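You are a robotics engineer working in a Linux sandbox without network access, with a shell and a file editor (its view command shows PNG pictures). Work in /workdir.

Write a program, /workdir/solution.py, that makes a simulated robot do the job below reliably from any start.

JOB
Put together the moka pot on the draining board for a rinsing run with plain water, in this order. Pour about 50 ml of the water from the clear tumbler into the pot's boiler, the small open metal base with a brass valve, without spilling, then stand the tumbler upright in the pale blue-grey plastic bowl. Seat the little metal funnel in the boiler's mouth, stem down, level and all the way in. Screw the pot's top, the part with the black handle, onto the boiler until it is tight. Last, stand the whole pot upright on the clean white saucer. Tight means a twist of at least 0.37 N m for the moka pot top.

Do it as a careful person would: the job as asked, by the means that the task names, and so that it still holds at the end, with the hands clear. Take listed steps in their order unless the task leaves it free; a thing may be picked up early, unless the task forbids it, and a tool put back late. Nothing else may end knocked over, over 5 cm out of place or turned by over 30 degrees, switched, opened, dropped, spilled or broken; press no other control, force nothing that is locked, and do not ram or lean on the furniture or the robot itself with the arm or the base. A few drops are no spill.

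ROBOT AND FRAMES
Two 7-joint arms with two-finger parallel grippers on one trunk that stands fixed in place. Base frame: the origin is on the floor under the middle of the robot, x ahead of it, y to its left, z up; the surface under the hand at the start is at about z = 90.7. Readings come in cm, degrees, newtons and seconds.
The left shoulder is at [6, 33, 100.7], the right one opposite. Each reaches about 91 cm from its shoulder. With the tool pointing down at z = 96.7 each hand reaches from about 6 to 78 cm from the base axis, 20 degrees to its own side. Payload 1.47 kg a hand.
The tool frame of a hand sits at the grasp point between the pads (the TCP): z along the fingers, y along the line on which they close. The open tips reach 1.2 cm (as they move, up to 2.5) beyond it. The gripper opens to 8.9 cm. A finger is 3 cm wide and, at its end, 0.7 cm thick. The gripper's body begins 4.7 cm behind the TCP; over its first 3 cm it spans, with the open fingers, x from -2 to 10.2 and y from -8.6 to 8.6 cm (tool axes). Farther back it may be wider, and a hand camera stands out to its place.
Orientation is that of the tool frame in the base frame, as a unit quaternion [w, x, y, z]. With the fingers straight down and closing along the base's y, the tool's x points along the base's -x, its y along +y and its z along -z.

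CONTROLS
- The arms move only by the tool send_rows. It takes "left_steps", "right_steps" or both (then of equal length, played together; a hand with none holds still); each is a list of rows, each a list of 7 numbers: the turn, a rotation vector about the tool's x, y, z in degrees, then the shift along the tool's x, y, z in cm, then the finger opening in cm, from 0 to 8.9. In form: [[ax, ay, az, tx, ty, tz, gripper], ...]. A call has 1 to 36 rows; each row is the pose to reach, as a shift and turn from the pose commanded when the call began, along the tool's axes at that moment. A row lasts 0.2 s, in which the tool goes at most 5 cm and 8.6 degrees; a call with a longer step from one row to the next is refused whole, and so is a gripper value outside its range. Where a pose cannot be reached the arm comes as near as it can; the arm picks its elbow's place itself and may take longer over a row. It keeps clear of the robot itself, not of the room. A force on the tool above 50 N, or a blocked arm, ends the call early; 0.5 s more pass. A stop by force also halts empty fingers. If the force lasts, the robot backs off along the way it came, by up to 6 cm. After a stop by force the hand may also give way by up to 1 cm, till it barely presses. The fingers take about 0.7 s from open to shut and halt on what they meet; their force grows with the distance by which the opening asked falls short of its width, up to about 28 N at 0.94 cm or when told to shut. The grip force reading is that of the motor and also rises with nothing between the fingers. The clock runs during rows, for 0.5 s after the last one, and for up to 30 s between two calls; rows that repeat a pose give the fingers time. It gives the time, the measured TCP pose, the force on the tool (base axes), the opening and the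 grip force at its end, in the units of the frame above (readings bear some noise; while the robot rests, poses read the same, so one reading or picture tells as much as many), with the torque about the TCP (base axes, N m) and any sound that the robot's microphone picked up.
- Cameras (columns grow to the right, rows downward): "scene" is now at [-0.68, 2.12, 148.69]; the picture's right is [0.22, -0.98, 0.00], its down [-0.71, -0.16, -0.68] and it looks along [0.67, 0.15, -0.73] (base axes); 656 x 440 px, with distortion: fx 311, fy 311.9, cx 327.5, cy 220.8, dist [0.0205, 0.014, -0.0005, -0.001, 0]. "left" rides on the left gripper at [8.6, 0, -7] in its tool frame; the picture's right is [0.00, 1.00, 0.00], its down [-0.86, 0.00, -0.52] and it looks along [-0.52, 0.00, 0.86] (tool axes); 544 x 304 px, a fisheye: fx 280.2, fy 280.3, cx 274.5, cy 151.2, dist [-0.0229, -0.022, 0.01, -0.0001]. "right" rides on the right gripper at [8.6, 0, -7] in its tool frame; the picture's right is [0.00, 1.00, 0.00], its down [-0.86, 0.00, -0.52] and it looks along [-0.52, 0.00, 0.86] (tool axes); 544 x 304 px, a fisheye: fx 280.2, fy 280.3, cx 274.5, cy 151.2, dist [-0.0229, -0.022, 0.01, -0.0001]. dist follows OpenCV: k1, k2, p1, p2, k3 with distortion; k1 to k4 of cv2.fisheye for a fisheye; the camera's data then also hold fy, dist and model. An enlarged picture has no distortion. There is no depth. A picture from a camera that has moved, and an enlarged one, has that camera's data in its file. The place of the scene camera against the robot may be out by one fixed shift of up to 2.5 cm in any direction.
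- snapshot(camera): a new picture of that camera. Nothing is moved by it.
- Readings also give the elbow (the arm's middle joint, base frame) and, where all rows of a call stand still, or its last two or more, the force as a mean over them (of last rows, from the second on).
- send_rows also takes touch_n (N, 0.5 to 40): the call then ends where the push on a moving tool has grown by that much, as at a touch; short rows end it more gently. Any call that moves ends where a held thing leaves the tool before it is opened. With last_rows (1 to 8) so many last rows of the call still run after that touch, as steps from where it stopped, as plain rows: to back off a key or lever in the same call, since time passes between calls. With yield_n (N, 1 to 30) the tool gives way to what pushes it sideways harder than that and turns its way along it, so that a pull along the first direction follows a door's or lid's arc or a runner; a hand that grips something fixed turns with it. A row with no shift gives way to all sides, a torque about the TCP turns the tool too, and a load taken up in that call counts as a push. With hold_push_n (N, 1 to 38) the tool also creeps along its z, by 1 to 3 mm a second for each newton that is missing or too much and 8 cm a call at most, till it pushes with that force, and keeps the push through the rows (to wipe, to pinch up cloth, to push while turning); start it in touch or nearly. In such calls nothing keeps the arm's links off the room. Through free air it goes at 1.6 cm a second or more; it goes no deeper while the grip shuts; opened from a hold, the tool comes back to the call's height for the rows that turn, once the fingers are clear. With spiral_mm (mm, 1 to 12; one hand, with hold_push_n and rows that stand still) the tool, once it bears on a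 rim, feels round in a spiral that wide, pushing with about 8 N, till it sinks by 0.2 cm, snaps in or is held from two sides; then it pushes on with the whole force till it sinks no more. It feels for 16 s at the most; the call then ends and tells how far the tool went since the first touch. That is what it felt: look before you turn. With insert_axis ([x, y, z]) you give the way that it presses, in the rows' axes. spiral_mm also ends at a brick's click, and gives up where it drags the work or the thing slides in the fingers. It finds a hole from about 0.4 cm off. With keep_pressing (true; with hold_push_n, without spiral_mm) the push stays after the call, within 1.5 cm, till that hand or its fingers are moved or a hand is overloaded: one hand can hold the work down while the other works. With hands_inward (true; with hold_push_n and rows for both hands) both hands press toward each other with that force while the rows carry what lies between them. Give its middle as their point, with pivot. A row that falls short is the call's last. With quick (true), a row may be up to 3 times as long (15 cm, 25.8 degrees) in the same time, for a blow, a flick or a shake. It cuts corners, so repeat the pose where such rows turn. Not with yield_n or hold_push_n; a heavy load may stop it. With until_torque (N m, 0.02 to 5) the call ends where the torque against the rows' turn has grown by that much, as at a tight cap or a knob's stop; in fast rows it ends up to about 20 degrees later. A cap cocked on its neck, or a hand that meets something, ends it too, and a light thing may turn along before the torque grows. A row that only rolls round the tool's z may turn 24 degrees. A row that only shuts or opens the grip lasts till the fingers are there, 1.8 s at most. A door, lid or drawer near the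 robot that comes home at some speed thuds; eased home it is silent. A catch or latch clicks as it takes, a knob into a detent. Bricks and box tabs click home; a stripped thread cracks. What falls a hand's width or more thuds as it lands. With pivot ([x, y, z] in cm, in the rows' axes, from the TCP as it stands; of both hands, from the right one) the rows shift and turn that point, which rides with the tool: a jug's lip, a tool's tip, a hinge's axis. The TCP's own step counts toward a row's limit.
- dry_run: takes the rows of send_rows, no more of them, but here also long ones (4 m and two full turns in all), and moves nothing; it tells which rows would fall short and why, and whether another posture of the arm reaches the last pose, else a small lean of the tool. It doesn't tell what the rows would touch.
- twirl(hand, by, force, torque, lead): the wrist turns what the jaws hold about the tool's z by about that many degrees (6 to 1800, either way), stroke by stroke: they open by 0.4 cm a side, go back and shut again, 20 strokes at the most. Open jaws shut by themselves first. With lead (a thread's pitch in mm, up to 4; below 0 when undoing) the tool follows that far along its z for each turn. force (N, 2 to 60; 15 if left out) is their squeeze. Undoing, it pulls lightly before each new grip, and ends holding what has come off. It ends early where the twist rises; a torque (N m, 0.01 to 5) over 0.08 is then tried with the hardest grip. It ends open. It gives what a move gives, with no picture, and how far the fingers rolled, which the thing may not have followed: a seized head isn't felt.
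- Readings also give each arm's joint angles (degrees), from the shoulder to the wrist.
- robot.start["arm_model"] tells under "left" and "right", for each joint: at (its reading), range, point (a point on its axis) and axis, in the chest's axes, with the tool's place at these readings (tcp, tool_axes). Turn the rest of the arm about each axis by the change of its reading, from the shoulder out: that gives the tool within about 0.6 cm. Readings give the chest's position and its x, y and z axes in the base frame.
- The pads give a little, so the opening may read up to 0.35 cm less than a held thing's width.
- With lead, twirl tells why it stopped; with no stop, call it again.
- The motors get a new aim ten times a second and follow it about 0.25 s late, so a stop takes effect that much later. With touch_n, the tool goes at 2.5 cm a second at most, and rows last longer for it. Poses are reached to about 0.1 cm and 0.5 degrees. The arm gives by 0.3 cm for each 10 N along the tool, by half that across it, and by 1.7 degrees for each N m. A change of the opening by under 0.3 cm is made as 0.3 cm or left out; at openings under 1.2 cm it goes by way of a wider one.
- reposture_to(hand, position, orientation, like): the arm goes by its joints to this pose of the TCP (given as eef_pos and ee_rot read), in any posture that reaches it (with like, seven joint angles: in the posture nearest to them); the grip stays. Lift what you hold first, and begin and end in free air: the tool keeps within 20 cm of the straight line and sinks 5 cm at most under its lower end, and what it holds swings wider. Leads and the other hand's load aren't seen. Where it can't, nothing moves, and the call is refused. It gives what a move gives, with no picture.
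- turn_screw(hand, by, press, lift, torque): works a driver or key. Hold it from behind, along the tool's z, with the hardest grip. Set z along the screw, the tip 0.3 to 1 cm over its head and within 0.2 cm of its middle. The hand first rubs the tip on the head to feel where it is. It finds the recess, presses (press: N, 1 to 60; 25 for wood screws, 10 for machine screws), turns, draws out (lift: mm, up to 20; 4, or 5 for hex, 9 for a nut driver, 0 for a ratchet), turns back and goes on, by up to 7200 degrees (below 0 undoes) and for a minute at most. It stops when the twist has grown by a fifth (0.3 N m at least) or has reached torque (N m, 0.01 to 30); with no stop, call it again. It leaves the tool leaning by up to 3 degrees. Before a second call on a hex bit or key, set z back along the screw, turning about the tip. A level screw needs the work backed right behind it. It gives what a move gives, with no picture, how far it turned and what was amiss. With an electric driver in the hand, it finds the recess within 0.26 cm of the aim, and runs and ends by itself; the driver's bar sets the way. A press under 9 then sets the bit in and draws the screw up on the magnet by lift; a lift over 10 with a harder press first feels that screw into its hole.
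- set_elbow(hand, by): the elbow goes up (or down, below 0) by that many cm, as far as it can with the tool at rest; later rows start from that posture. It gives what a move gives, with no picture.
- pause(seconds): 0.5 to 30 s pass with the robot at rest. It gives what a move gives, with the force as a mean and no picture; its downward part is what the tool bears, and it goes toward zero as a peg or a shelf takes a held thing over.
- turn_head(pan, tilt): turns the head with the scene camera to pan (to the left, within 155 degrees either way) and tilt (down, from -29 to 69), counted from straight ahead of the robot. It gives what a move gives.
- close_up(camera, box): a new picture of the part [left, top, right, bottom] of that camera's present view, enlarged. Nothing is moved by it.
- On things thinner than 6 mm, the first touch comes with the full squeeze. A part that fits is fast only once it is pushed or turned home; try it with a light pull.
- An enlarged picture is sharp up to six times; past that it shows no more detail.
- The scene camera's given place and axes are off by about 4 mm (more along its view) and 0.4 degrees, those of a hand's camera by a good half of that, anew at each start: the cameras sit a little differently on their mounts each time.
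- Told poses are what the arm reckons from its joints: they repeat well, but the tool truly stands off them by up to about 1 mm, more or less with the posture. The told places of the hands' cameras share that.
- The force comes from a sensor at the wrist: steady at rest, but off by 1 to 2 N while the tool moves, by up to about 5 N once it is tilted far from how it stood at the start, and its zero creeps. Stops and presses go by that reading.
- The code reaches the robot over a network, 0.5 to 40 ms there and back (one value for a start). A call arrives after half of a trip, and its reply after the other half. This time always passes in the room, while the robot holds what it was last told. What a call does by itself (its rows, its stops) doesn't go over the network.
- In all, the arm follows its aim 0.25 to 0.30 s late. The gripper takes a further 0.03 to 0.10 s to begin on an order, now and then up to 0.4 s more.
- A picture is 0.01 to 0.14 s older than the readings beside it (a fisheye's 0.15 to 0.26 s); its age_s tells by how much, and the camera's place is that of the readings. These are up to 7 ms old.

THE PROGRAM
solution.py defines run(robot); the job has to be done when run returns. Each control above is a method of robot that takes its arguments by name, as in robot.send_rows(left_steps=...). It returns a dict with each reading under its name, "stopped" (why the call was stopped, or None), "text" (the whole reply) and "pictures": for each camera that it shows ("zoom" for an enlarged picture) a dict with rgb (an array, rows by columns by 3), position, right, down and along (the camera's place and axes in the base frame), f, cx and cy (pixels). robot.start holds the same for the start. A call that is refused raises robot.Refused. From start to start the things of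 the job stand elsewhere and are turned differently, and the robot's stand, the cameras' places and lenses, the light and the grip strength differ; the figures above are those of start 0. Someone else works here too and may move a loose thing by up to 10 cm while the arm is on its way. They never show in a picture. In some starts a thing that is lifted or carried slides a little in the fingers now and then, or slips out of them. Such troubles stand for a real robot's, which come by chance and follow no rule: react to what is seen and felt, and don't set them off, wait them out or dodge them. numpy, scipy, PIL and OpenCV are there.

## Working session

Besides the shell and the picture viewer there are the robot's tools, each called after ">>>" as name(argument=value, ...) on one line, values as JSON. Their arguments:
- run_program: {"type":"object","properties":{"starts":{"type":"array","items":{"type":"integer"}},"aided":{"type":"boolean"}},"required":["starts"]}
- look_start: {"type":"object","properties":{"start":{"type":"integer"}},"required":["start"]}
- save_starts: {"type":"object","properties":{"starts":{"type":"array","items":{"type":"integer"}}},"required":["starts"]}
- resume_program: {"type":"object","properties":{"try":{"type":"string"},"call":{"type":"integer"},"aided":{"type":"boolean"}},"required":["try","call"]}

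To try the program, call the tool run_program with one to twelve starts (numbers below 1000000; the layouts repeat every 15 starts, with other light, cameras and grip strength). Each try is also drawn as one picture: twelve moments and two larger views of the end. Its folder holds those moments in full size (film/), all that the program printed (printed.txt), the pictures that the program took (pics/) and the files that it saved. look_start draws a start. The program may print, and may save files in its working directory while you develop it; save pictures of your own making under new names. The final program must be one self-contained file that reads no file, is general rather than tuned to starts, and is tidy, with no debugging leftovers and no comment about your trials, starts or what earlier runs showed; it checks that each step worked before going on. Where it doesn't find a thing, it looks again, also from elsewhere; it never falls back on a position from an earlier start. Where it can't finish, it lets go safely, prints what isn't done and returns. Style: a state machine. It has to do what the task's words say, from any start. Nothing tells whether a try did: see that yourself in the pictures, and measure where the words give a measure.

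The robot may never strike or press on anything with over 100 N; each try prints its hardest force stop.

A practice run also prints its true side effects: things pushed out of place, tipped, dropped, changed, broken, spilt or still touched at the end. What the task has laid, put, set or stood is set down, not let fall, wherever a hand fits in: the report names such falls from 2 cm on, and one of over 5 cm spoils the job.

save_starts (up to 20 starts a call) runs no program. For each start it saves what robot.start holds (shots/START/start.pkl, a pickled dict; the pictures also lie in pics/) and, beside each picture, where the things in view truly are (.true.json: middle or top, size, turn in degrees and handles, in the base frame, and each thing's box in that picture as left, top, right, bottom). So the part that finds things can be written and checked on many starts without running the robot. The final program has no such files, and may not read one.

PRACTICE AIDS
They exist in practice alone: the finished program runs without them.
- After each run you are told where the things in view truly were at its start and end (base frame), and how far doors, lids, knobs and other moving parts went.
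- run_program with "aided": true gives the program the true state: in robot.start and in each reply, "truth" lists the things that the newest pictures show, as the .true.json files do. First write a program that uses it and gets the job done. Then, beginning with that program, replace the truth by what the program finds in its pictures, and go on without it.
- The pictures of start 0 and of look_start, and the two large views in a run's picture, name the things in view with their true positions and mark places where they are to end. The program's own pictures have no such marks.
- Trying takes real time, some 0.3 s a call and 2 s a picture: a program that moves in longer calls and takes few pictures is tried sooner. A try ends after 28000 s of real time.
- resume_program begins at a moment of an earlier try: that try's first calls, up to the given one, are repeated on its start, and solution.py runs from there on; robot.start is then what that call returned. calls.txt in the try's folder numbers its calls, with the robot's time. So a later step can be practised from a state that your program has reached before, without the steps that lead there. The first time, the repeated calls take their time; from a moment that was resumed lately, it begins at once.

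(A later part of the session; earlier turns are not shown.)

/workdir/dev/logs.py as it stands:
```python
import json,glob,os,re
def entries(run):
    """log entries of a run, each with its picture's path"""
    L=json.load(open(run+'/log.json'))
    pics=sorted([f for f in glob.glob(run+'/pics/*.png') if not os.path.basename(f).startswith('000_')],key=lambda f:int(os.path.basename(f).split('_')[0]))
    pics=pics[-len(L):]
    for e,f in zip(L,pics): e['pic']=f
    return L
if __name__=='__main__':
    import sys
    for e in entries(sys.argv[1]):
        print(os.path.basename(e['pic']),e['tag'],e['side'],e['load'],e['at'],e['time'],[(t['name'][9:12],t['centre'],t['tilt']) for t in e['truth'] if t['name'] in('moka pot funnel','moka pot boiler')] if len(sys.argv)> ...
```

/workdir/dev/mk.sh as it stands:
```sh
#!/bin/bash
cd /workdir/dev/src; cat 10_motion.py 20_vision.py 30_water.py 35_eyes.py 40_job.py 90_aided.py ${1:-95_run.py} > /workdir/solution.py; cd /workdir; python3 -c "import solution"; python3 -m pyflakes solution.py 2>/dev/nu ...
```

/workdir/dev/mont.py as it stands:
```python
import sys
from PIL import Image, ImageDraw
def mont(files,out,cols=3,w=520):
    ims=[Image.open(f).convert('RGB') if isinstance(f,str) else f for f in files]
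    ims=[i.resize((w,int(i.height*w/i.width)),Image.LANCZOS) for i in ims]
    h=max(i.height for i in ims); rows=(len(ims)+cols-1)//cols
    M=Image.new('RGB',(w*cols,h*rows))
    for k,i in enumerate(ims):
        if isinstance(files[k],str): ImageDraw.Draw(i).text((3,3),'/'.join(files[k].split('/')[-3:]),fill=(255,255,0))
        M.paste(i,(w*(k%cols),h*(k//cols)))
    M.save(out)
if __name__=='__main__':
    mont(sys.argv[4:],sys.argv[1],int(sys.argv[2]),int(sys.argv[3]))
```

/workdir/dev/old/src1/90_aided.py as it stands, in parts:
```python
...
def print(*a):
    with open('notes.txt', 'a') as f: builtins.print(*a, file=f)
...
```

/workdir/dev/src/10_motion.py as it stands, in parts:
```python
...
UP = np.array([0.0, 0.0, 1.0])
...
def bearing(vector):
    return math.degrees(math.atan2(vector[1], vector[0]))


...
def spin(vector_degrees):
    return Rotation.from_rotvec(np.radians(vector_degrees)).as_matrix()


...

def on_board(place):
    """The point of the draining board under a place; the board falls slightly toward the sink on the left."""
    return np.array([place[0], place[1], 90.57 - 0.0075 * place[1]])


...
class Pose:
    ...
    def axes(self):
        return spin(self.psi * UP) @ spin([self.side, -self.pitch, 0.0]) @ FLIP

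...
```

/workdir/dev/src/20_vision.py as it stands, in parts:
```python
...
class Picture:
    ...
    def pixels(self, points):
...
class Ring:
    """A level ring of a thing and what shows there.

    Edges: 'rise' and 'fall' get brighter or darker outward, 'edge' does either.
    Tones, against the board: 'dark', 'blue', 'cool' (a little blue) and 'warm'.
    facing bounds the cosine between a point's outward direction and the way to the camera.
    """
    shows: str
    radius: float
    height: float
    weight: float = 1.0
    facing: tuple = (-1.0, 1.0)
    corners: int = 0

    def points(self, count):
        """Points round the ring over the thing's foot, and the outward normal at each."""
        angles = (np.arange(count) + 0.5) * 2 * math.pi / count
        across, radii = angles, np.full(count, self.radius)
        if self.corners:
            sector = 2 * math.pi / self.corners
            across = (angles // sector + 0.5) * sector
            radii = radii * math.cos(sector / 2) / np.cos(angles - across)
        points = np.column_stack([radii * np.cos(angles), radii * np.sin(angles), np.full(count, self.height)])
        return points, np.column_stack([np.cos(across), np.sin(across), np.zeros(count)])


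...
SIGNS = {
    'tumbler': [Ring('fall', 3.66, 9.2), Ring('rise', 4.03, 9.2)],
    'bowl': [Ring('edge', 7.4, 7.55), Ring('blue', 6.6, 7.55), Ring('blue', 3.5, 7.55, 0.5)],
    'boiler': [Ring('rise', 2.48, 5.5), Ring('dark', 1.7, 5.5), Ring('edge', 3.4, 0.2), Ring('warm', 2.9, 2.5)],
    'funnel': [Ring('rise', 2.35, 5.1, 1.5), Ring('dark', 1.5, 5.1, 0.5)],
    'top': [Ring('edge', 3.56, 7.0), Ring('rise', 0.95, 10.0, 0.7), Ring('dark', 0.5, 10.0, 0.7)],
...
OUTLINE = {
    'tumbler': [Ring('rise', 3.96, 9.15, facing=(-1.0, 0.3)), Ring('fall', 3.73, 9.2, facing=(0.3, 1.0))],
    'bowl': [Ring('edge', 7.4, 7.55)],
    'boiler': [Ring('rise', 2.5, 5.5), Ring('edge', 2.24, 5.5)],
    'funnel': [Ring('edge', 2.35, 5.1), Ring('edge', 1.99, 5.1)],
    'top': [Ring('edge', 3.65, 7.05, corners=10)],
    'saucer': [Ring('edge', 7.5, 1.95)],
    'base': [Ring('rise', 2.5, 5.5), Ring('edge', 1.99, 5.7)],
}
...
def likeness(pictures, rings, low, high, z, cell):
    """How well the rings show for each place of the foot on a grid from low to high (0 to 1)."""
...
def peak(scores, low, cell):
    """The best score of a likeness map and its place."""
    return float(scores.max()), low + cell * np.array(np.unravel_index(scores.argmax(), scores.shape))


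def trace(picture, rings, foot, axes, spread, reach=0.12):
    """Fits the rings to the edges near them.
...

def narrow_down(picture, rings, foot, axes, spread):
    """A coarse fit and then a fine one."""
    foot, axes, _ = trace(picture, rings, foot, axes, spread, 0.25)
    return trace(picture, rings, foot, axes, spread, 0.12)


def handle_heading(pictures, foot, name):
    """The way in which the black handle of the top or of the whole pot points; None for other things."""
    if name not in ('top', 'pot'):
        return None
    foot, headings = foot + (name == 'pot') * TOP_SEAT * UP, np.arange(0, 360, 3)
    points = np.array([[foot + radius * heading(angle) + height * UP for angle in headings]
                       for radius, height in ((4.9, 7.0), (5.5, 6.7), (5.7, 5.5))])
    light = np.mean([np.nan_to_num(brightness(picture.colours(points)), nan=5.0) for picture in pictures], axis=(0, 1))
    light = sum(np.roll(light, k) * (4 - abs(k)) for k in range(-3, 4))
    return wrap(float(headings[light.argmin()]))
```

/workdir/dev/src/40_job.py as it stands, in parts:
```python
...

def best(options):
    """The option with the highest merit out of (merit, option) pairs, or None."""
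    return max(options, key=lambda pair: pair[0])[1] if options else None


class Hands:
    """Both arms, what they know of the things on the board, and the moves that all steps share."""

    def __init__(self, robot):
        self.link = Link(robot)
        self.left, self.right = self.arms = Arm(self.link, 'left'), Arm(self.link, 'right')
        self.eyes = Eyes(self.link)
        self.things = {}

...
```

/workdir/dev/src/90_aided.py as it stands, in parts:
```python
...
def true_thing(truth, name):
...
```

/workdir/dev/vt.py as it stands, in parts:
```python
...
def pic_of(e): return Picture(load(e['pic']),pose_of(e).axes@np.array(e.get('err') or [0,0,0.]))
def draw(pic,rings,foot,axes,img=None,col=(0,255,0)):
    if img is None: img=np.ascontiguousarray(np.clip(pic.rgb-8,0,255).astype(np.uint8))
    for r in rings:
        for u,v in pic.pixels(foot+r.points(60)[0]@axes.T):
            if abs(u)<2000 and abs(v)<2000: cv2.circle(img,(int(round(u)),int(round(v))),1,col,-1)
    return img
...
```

```bash
cd /workdir; cat > /tmp/t7.py <<'E'
exec(open('/workdir/dev/vt.py').read())
ims=[]
for run in ['runs/021_start33','runs/021_start36','runs/021_start38','runs/021_start34']:
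    for e in [e for e in entries(run) if e['tag']=='zoom boiler'][:2]:
        n='boiler'; T=true_thing(e['truth'],n); pic=pic_of(e); low=T.foot[:2]-2
        s,p=peak(likeness([pic],SIGNS[n],low,low+4,T.foot[2],.08),low,.08)
        f,ax,q=narrow_down(pic,OUTLINE[n],np.array([*p,T.foot[2]]),np.eye(3),[.3,.3,.3,.01,.01,.01])
        img=np.ascontiguousarray((255*(np.clip(pic.rgb-8,0,255)/255)**.5).astype(np.uint8))
        draw(pic,OUTLINE[n],f,ax,img); c=pic.pixels(f+5.5*UP).astype(int); h=int(3.4*pic.focal[0]/np.linalg.norm(f+5.5*UP-pic.eye))
        ims.append(cv2.resize(img[max(0,c[1]-h):c[1]+h,max(0,c[0]-h):c[0]+h],(400,400))); print(q,f-T.foot)
Image.fromarray(np.vstack([np.hstack(ims[:4]),np.hstack(ims[4:])])).save('/tmp/m.png')
E
python3 /tmp/t7.py
```

```text
0.3 [-0.1 -0.1 -0.1]
0.45416666666666666 [-0.12  0.11  0.7 ]
0.425 [-0.24 -0.4   0.85]
0.8708333333333333 [ 0.06 -0.11  0.05]
0.8833333333333333 [-0.11  0.24 -0.64]
0.4375 [-0.34  0.08  0.26]
0.3958333333333333 [ 0.1  -0.24  0.14]
0.7958333333333333 [-0.06  0.02 -0.42]
```

View /tmp/m.png

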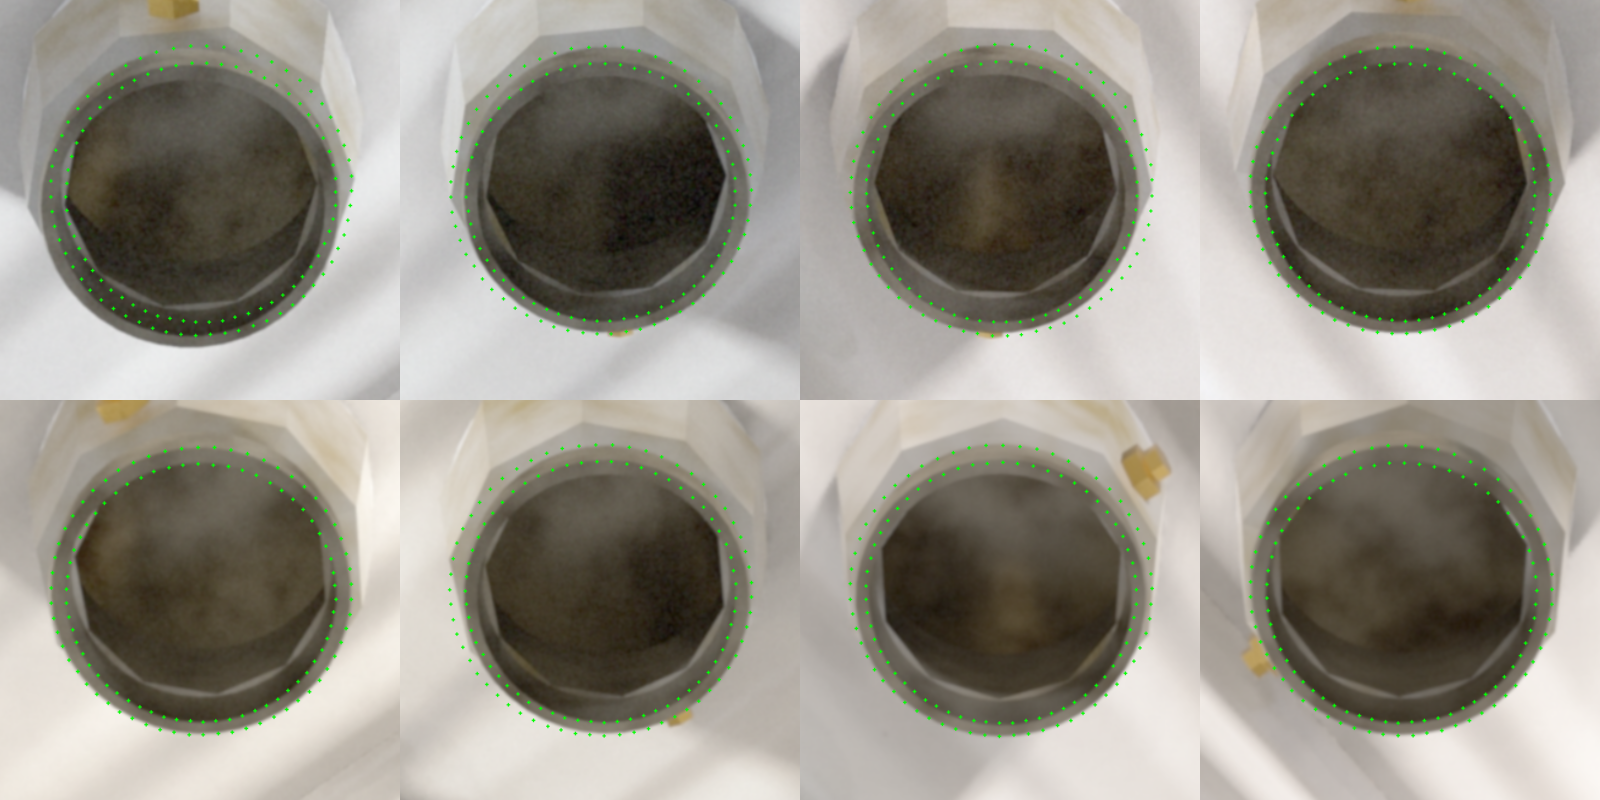

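```bash
cd /workdir; python3 - <<'E'
p='/workdir/dev/src/20_vision.py'; s=open(p).read()
a=s.index('def narrow_down'); b=s.index('def handle_heading')
s=s[:a]+'''def narrow_down(picture, rings, foot, axes, spread):
    """Searches finely round a rough place, also nearer to and farther from the camera, and fits the rings there."""
    cell = 0.025 + rings[0].radius / 200
    ray = foot + rings[0].height * UP - picture.eye
    turned = [replace(ring, turn=bearing(axes[:, 0])) for ring in rings]
    found = []
    for share in np.linspace(-0.06, 0.06, 9):
        x, y, z = foot + share * ray
        low = np.array([x, y]) - 0.7
        score, place = peak(likeness([picture], turned, low, low + 1.4, z, cell), low, cell)
        found.append((score, np.array([*place, z])))
    return trace(picture, rings, best(found), axes, spread, 2.5 * cell)


'''+s[b:]
s=s.replace("    corners: int = 0\n","    corners: int = 0\n    turn: float = 0.0\n")
s=s.replace("""        points = np.column_stack([radii * np.cos(angles)""","""        angles, across = angles + math.radians(self.turn), across + math.radians(self.turn)
        points = np.column_stack([radii * np.cos(angles)""")
s=s.replace("'boiler': [Ring('rise', 2.5, 5.5), Ring('edge', 2.24, 5.5)]","'boiler': [Ring('rise', 2.5, 5.5), Ring('rise', 2.24, 5.5)]")
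open(p,'w').write(s)
p='/workdir/dev/src/40_job.py'; s=open(p).read()
a=s.index('def best('); b=s.index('class Hands')
fn=s[a:b]; s=s[:a]+s[b:]; open(p,'w').write(s)
p='/workdir/dev/src/10_motion.py'; s=open(p).read()
s=s.replace('def on_board(',fn+'def on_board('); open(p,'w').write(s)
E
cat > /tmp/t8.py <<'E'
exec(open('/workdir/dev/vt.py').read())
from multiprocessing import Pool
def one(run):
    out=[]; rng=np.random.default_rng(1)
    for e in entries(run):
        if not e['tag'].startswith('zoom ') or not e['truth']: continue
        n=e['tag'][5:]; T=true_thing(e['truth'],n)
        if T is None or n not in sys.argv[1:]: continue
        pic=pic_of(e)
        if np.linalg.norm(pic.eye-T.foot)>35 and n!='top': continue
        low=T.foot[:2]-2; s,p=peak(likeness([pic],SIGNS[n],low,low+4,T.foot[2],.12),low,.12)
        foot=np.array([*p,T.foot[2]]); h=handle_heading([pic],foot,n) or 0
        sp=[.3,.3,.3,.01,.01,5 if n=='top' else .01]
        f,ax,q=narrow_down(pic,OUTLINE[n],foot,spin(h*UP),sp)
        each=[trace(pic,[r],f,ax,sp,.08) for r in OUTLINE[n]]
        out.append((n,run[-2:],q,f-T.foot,[x[0][2]-f[2] for x in each],[x[2] for x in each],pic.eye[2]-f[2]-OUTLINE[n][0].height))
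    return out
t0=time.time()
with Pool(2) as pool: R=sum(pool.map(one,['runs/015_start0','runs/019_start0']+sorted(glob.glob('runs/02[01]_*'))),[])
for n in sys.argv[1:]:
    X=[r for r in R if r[0]==n]
    print(n,len(X),'q',np.percentile([r[2] for r in X],[0,10,50]),'dz rings',np.median([r[4] for r in X],0),'q rings',np.median([r[5] for r in X],0),'z',np.mean([r[3][2] for r in X]))
    print(' '.join('%s:%.2f/%.2f@%d'%(r[1],r[2],r[3][2],r[6]) for r in X))
print(time.time()-t0)
E
python3 /tmp/t8.py boiler funnel tumbler top
```

```text
boiler 35 q [0.14 0.41 0.7 ] dz rings [-0.07  0.14] q rings [0.93 0.82] z -0.13132626672701722
t0:0.67/-0.23@16 t0:0.76/-0.19@16 t0:0.69/-0.30@16 t0:0.70/-0.35@16 t0:0.40/0.61@15 t0:0.29/0.27@16 t0:0.15/1.01@15 t0:0.46/-0.31@16 t0:0.14/1.08@15 31:0.75/-0.27@16 31:0.75/-0.31@16 32:0.75/-0.52@16 32:0.78/-0.37@13 33:0.74/-0.12@16 33:0.74/-0.08@16 34:0.68/-0.44@16 34:0.68/-0.42@17 35:0.68/0.03@16 35:0.72/0.03@16 36:0.76/0.04@16 36:0.76/0.04@16 38:0.68/-0.64@17 38:0.70/-0.59@17 40:0.66/-0.12@16 40:0.69/-0.09@16 42:0.74/-0.48@17 42:0.74/-0.45@16 43:0.70/0.22@16 43:0.75/0.22@16 43:0.78/-0.46@17 43:0.72/-0.47@17 44:0.67/-0.23@16 44:0.74/-0.16@16 44:0.43/0.10@16 44:0.67/-0.65@13
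funnel 24 q [0.93 0.94 0.96] dz rings [-0.03  0.05] q rings [1.   0.93] z -0.29043475252155676
t0:0.95/-0.04@14 t0:0.94/-0.00@13 31:0.97/-0.40@14 31:0.98/-0.27@14 32:0.97/-0.24@14 32:0.95/-0.15@14 32:0.97/-0.30@14 32:0.95/-0.38@14 33:0.96/-0.06@14 33:0.97/0.03@14 34:0.95/-0.07@14 34:0.93/-0.05@14 35:0.98/-0.61@15 35:0.97/-0.58@15 36:0.97/0.19@14 36:0.98/0.19@14 38:0.93/-0.63@15 38:0.97/-0.57@15 40:0.96/-0.42@15 40:0.95/-0.42@15 42:0.95/-0.57@15 42:0.96/-0.53@15 44:0.98/-0.57@15 44:0.98/-0.54@15
tumbler 28 q [0.63 0.8  0.88] dz rings [-0.01 -0.  ] q rings [0.99 0.74] z 0.0666797943599435
t0:0.91/0.01@15 t0:0.90/-0.06@9 t0:0.90/0.02@9 t0:0.86/0.04@16 t0:0.87/-0.15@12 t0:0.78/0.07@16 31:0.88/-0.03@15 31:0.91/-0.04@9 32:0.90/0.16@15 32:0.92/0.09@9 33:0.90/0.32@15 33:0.93/0.25@9 34:0.89/0.03@15 34:0.86/0.03@9 35:0.88/0.68@14 35:0.65/0.62@8 36:0.87/0.36@15 36:0.93/0.39@8 38:0.82/-0.31@17 38:0.80/-0.35@10 38:0.88/-0.43@15 38:0.88/-0.40@9 40:0.88/0.33@14 40:0.93/0.20@9 42:0.63/0.30@15 42:0.92/-0.10@9 43:0.88/-0.07@15 43:0.91/-0.08@9
top 26 q [0.52 0.61 0.76] dz rings [-0.01] q rings [0.75] z 0.7741211568321058
t0:0.93/0.56@20 t0:0.65/0.40@10 t0:0.93/0.65@20 t0:0.65/0.53@9 16:0.84/0.87@40 16:0.77/1.34@40 17:0.87/0.65@40 17:0.79/0.33@41 18:0.59/1.26@40 18:0.75/0.66@40 19:0.76/0.46@40 19:0.62/1.49@39 20:0.60/1.26@39 20:0.76/0.61@40 21:0.73/0.60@40 21:0.74/0.45@40 22:0.81/0.63@40 22:0.74/0.46@40 23:0.81/0.72@40 23:0.80/0.36@40 25:0.64/0.46@40 25:0.80/1.06@40 26:0.52/1.47@39 26:0.80/0.46@40 27:0.79/1.12@40 27:0.75/1.26@40
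8.834800958633423
```

```bash
cd /workdir; python3 - <<'E'
p='/workdir/dev/src/20_vision.py'; s=open(p).read()
s=s.replace("'boiler': [Ring('rise', 2.5, 5.5), Ring('rise', 2.24, 5.5)]","'boiler': [Ring('rise', 2.44, 5.5), Ring('rise', 2.215, 5.5)]")
s=s.replace("[Ring('edge', 2.35, 5.1), Ring('edge', 1.99, 5.1)]","[Ring('edge', 2.29, 5.1), Ring('edge', 1.95, 5.1)]")
s=s.replace("Ring('edge', 3.65, 7.05, corners=10)","Ring('edge', 3.7, 7.05, corners=10)")
s=s.replace("'base': [Ring('rise', 2.5, 5.5), Ring('edge', 1.99, 5.7)]","'base': [Ring('rise', 2.44, 5.5), Ring('edge', 1.95, 5.7)]")
open(p,'w').write(s)
E
cat > /tmp/t7.py <<'E'
exec(open('/workdir/dev/vt.py').read())
ims=[]
for e in [e for r in ('runs/015_start0','runs/019_start0') for e in entries(r) if e['tag']=='zoom boiler'][4:]:
        n='base'; T=true_thing(e['truth'],n); pic=pic_of(e); low=T.foot[:2]-2
        s,p=peak(likeness([pic],SIGNS[n],low,low+4,T.foot[2],.08),low,.08)
        f,ax,q=narrow_down(pic,OUTLINE[n],np.array([*p,T.foot[2]]),np.eye(3),[.3,.3,.3,.01,.01,.01])
        if np.linalg.norm(pic.eye-f)>30: continue
        img=np.ascontiguousarray((255*(np.clip(pic.rgb-8,0,255)/255)**.6).astype(np.uint8))
        draw(pic,OUTLINE[n],f,ax,img); c=pic.pixels(f+5.5*UP).astype(int); h=int(3.4*pic.focal[0]/np.linalg.norm(f+5.5*UP-pic.eye))
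        ims.append(cv2.resize(img[max(0,c[1]-h):c[1]+h,max(0,c[0]-h):c[0]+h],(400,400))); print(e['pic'],q,f-T.foot,true_thing(e['truth'],'funnel').foot-T.foot,[(lambda x:(round(x[0][2]-f[2],2),round(x[2],2)))(trace(pic,[r],f,ax,[.3,.3,.3,.01,.01,.01],.08)) for r in OUTLINE[n]+[Ring('fall',2.29,5.7)]])
Image.fromarray(np.hstack(ims[-4:])).save('/tmp/m.png')
E
python3 /tmp/t7.py
```

```text
runs/015_start0/pics/164_zoom.png 0.4666666666666667 [0.3  0.77 0.84] [-1.   -2.2   8.08] [(np.float64(0.07), 0.37), (np.float64(0.2), 0.63), (np.float64(-0.25), 0.18)]
runs/015_start0/pics/174_zoom.png 0.35 [0.05 0.31 0.95] [0.  0.3 1.8] [(np.float64(0.01), 0.4), (np.float64(0.21), 0.29), (np.float64(-0.03), 0.18)]
runs/015_start0/pics/198_zoom.png 0.3416666666666667 [-0.07 -0.5   0.83] [0.  0.3 1.8] [(np.float64(0.2), 0.2), (np.float64(0.01), 0.47), (np.float64(0.56), 0.41)]
runs/019_start0/pics/188_zoom.png 0.5708333333333333 [-0.04  0.36  0.21] [-0.1   0.    0.58] [(np.float64(-0.12), 0.9), (np.float64(0.0), 0.91), (np.float64(0.04), 0.95)]
runs/019_start0/pics/211_zoom.png 0.475 [-0.16 -0.12  0.24] [-0.1   0.    0.58] [(np.float64(-0.07), 0.59), (np.float64(-0.01), 0.72), (np.float64(-0.01), 0.69)]
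```

View /tmp/m.png

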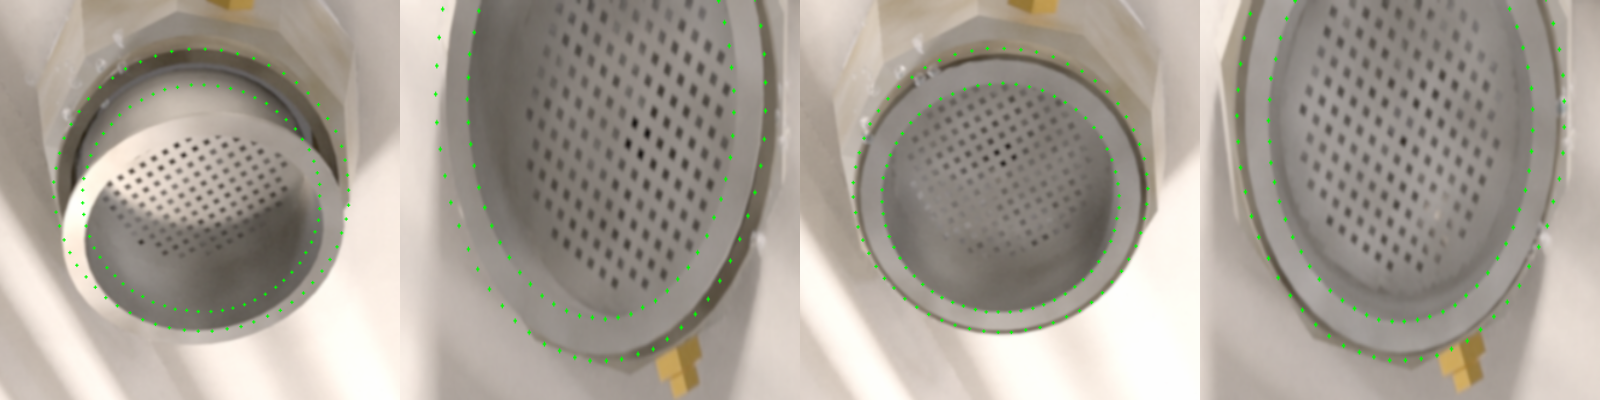

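```bash
cd /workdir; sed -i "s/'base': \[Ring('rise', 2.44, 5.5), Ring('edge', 1.95, 5.7)\]/'base': [Ring('fall', 2.29, 5.65), Ring('edge', 1.95, 5.65)]/" dev/src/20_vision.py; dev/mk.sh
```

```text
(no output)
```

>>> run_program(starts=[45], aided=true)

```text
start 45: the program ran to its end; ended at 51 s after 42 calls; force stops 1, the hardest at 63 N; side effects: none; picture: runs/022_start45/film.png
truly, at the start (base frame, cm): tumbler middle [54.1, 30.7, 95.0], turned -146.0 degrees; moka pot boiler middle [42.8, 10.3, 93.3], turned 144.0 degrees; moka pot funnel middle [65.7, -11.3, 93.2], turned -2.0 degrees; moka boiler top [42.8, 10.2, 90.9], turned 144.0 degrees; saucer middle [45.9, -13.5, 91.7], turned -151.0 degrees; moka pot lid middle [61.0, 3.1, 98.3], turned to -0.0 degrees (shut 0.0, open 110.0); thirteenth curtain ring middle [28.2, 38.8, 83.7], slid to -0.0 (shut 0.0, open 55.2); moka pot top middle [61.0, 1.8, 94.0], turned -90.0 degrees
truly, at the end (base frame, cm): tumbler middle [54.1, 30.7, 95.0], turned -146.0 degrees; moka pot boiler middle [42.8, 10.3, 93.3], turned 144.0 degrees; suds bowl top [70.3, 24.6, 90.8], turned 112.0 degrees; moka pot funnel middle [65.7, -11.3, 93.2], turned -2.0 degrees; moka boiler top [42.8, 10.2, 90.9], turned 144.0 degrees; saucer middle [45.9, -13.5, 91.7], turned -151.0 degrees; eleventh curtain ring middle [28.2, 48.5, 83.7], slid to -0.0 (shut 0.0, open 47.1); twelfth curtain ring middle [28.2, 43.9, 83.7], slid to 0.0 (shut 0.0, open 50.9); tenth curtain ring middle [28.2, 56.7, 83.8], slid to -0.0 (shut 0.0, open 39.7); ninth curtain ring middle [28.2, 62.4, 83.8], slid to 0.0 (shut 0.0, open 34.8); mug middle [61.5, -61.5, 96.7], turned -55.0 degrees; worn scouring pad middle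 [62.2, -48.5, 92.6]; eighth curtain ring middle [28.2, 68.4, 83.9], slid to -0.0 (shut 0.0, open 29.5)
truly, parts that move: moka pot lid turns from 0 (shut) to 110 (open) degrees: -0 at the start, -0 to -0 on the way, -0 at the end; thirteenth curtain ring slides from 0 (shut) to 552 (open) mm: -0 at the start, -0 to -0 on the way, -0 at the end; eleventh curtain ring slides from 0 (shut) to 471 (open) mm: -0 at the start, -0 to -0 on the way, -0 at the end; twelfth curtain ring slides from 0 (shut) to 509 (open) mm: 0 at the start, 0 to 0 on the way, 0 at the end; tenth curtain ring slides from 0 (shut) to 397 (open) mm: -0 at the start, -0 to -0 on the way, -0 at the end; ninth curtain ring slides from 0 (shut) to 348 (open) mm: 0 at the start, 0 to 0 on the way, 0 at the end; eighth curtain ring slides from 0 (shut) to 295 (open) mm: -0 at the start, -0 to -0 on the way, -0 at the end; dishwasher power key slides from 0 (shut) to 2 (open) mm: -0 at the start, -0 to -0 on the way, -0 at the end
Stopped because the left hand did not get where it was going (stopped in row 3 (right hand): the force on the tool passed its limit at 63 N (the readings are from after the stop) (hand on the other arm); the commanded pose is now the measured one). Not done: finding the things; pouring 50 ml of water into the boiler; standing the tumbler in the bowl; seating the funnel; screwing the top on; tightening the top; standing the pot on the saucer.
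```

```bash
cd /workdir; cat runs/022_start45/notes.txt | cut -c1-200; python3 - <<'E'
import json
for l in open('runs/022_start45/calls.jsonl'):
    r=json.loads(l)
    if r['c']=='send_rows': print(r['n'],r['time_s'],r['left_eef_pos'],r['left_elbow'],r['right_eef_pos'],r['right_elbow'],(r['stopped'] or '')[:30])
E
```

```text
== look_round 0.00
survey bowl 0.95 [70.00 24.60]
survey saucer 0.81 [45.92 -13.62]
survey tumbler 0.93 [53.62 30.62]
survey top 0.78 [60.90 3.04]
survey boiler 0.83 [42.70 10.32]
survey funnel 0.62 [28.14 33.98]
== calibrate 13.90
spot funnel 0.60 [-3.20 -0.08]
fit funnel 0.31 [-0.09 0.19 -0.92]
   MOVED funnel [28.14 33.98 90.32] [65.70 -11.30 90.67] hand right [24.80 35.11 102.97] t 26.80
spot funnel 0.49 [7.24 -11.00]
   MOVED funnel [28.14 33.98 90.32] [65.70 -11.30 90.67] hand right [31.41 32.88 102.92] t 34.00
TROUBLE the funnel is not where it was
== recover 34.00
== look_round 36.60
TROUBLE the left hand did not get where it was going (out of reach)
== recover 37.80
== look_round 41.90
   ! 43.00 send_rows stopped in row 3 (right hand): the force on the tool passed its limit at 63 N (the readings are from after the stop) (hand on the other arm); the comm
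TROUBLE the left hand did not get where it was going (stopped in row 3 (right hand): the force on the tool passed its limit at 63 N (the readings are from after the stop) (hand on the other arm); the 
== give_up 43.00
1 5.9 [31.98, 17.05, 133.04] [-14.0, 32.69, 122.71] [30.56, -9.48, 124.95] [3.61, -34.59, 130.28] 
6 12.9 [31.98, 17.05, 133.03] [-14.0, 32.69, 122.71] [32.04, -17.02, 132.97] [-14.91, -25.5, 120.6] 
11 19.9 [29.93, 45.99, 121.96] [-6.11, 37.0, 127.58] [32.02, -17.02, 132.98] [-14.9, -25.6, 120.61] 
12 20.6 [30.1, 46.0, 122.01] [-6.0, 37.0, 127.71] [32.02, -17.02, 132.98] [-14.9, -25.6, 120.61] 
13 21.4 [30.0, 45.99, 122.0] [-6.12, 37.02, 127.62] [32.03, -17.02, 132.98] [-14.9, -25.6, 120.61] 
14 25.1 [29.99, 45.99, 122.0] [-6.12, 37.02, 127.62] [24.87, 35.07, 102.97] [8.9, -6.52, 113.9] 
15 25.8 [30.0, 45.99, 122.0] [-6.0, 37.01, 127.61] [24.81, 35.12, 102.99] [8.59, -6.5, 114.0] 
19 33.0 [29.99, 45.99, 121.99] [-6.09, 37.01, 127.6] [31.43, 32.87, 102.91] [11.01, -7.32, 114.89] 
25 35.2 [29.99, 45.99, 122.0] [-6.09, 37.01, 127.6] [31.41, 32.88, 102.92] [11.01, -7.32, 114.89] 
26 36.6 [30.0, 45.99, 122.0] [-6.01, 37.01, 127.59] [31.45, 32.83, 109.89] [10.7, -8.7, 117.2] 
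27 37.8 [30.42, 39.53, 124.5] [-8.89, 36.99, 126.1] [31.44, 32.87, 109.94] [10.8, -8.61, 117.09] 
31 38.9 [30.43, 39.58, 124.49] [-8.89, 37.01, 126.19] [31.41, 32.89, 109.96] [10.8, -8.61, 117.09] 
32 40.2 [30.36, 39.84, 125.1] [-8.8, 37.11, 126.21] [31.81, 32.89, 116.28] [9.01, -10.3, 119.71] 
33 41.0 [30.29, 40.02, 125.44] [-8.7, 37.19, 126.21] [31.73, 33.05, 116.77] [10.21, -10.0, 119.19] 
34 41.9 [30.24, 39.95, 125.41] [-8.7, 37.19, 126.21] [31.5, 32.8, 116.95] [10.01, -10.21, 119.4] 
35 43.0 [29.79, 39.12, 126.57] [-9.7, 37.2, 125.7] [32.2, 32.77, 118.08] [7.89, -11.01, 120.71] stopped in row 3 (right hand):
39 44.5 [30.08, 46.1, 122.01] [-6.01, 37.19, 127.6] [31.96, 32.78, 117.76] [8.3, -10.7, 120.3] 
40 45.2 [30.06, 46.05, 122.03] [-5.91, 37.3, 127.6] [31.94, 32.79, 117.76] [8.3, -10.7, 120.3] 
41 46.0 [29.97, 45.94, 121.9] [-6.1, 37.29, 127.6] [31.95, 32.78, 117.76] [8.3, -10.7, 120.3] 
42 51.2 [29.96, 45.94, 121.9] [-6.1, 37.29, 127.6] [29.94, -46.01, 122.04] [0.79, -22.6, 128.1] 
```

View /workdir/runs/022_start45/film.png

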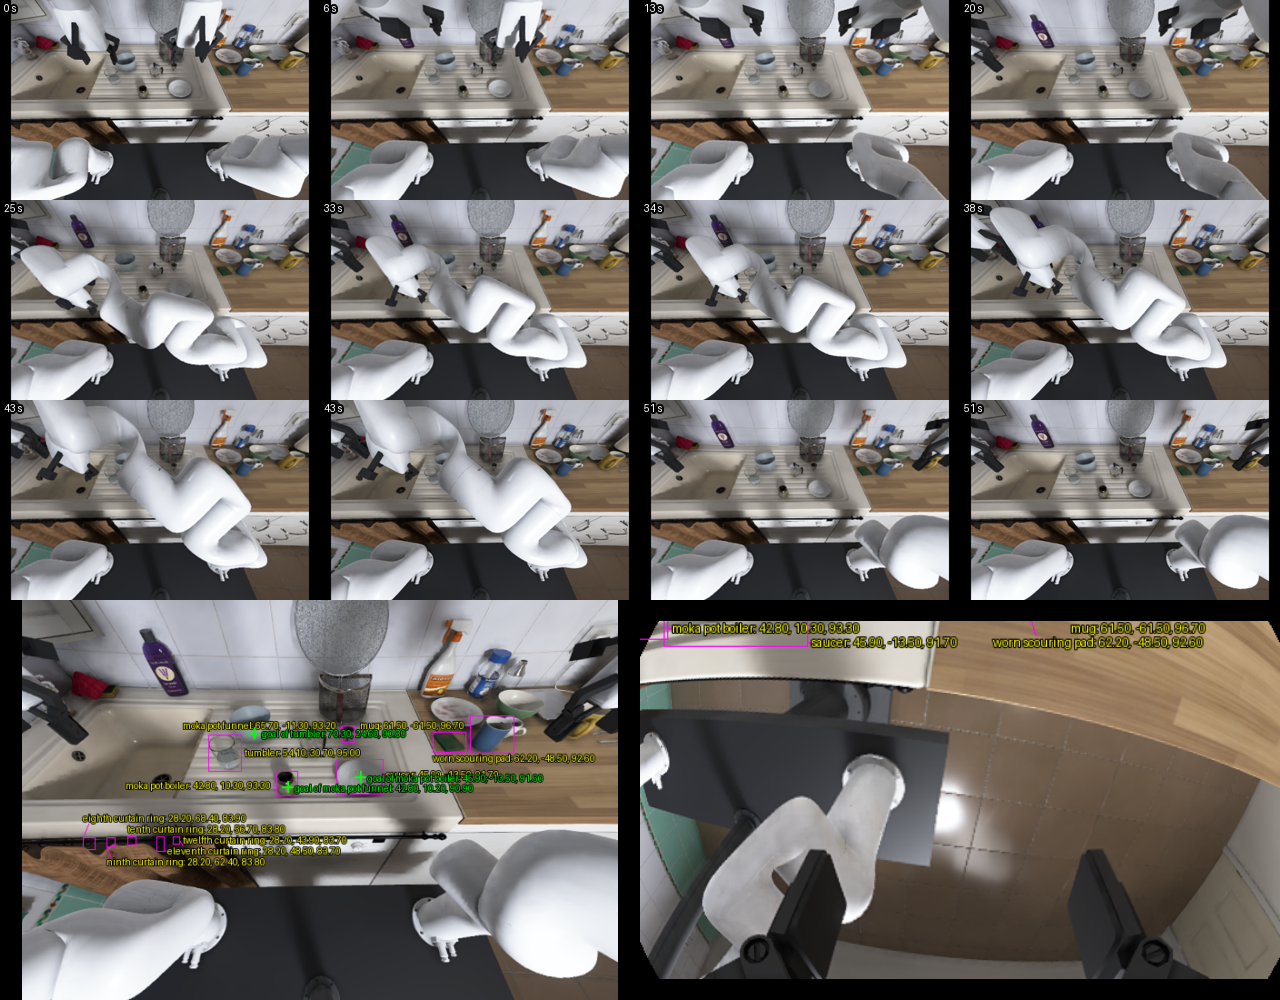

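```bash
cd /workdir; ls runs/022_start45/pics | head -12 | tr '\n' ' '; python3 dev/mont.py /tmp/m.png 2 750 $(ls runs/022_start45/pics/*_left.png | sed -n 2p) $(ls runs/022_start45/pics/*_right.png | sed -n 2p) $(ls runs/022_start45/pics/*_zoom.png | sed -n '2p;4p')
```

```text
000_left.json 000_left.png 000_right.json 000_right.png 000_scene.json 000_scene.png 004_left.json 004_left.png 005_zoom.json 005_zoom.png 006_zoom.json 006_zoom.png 
```

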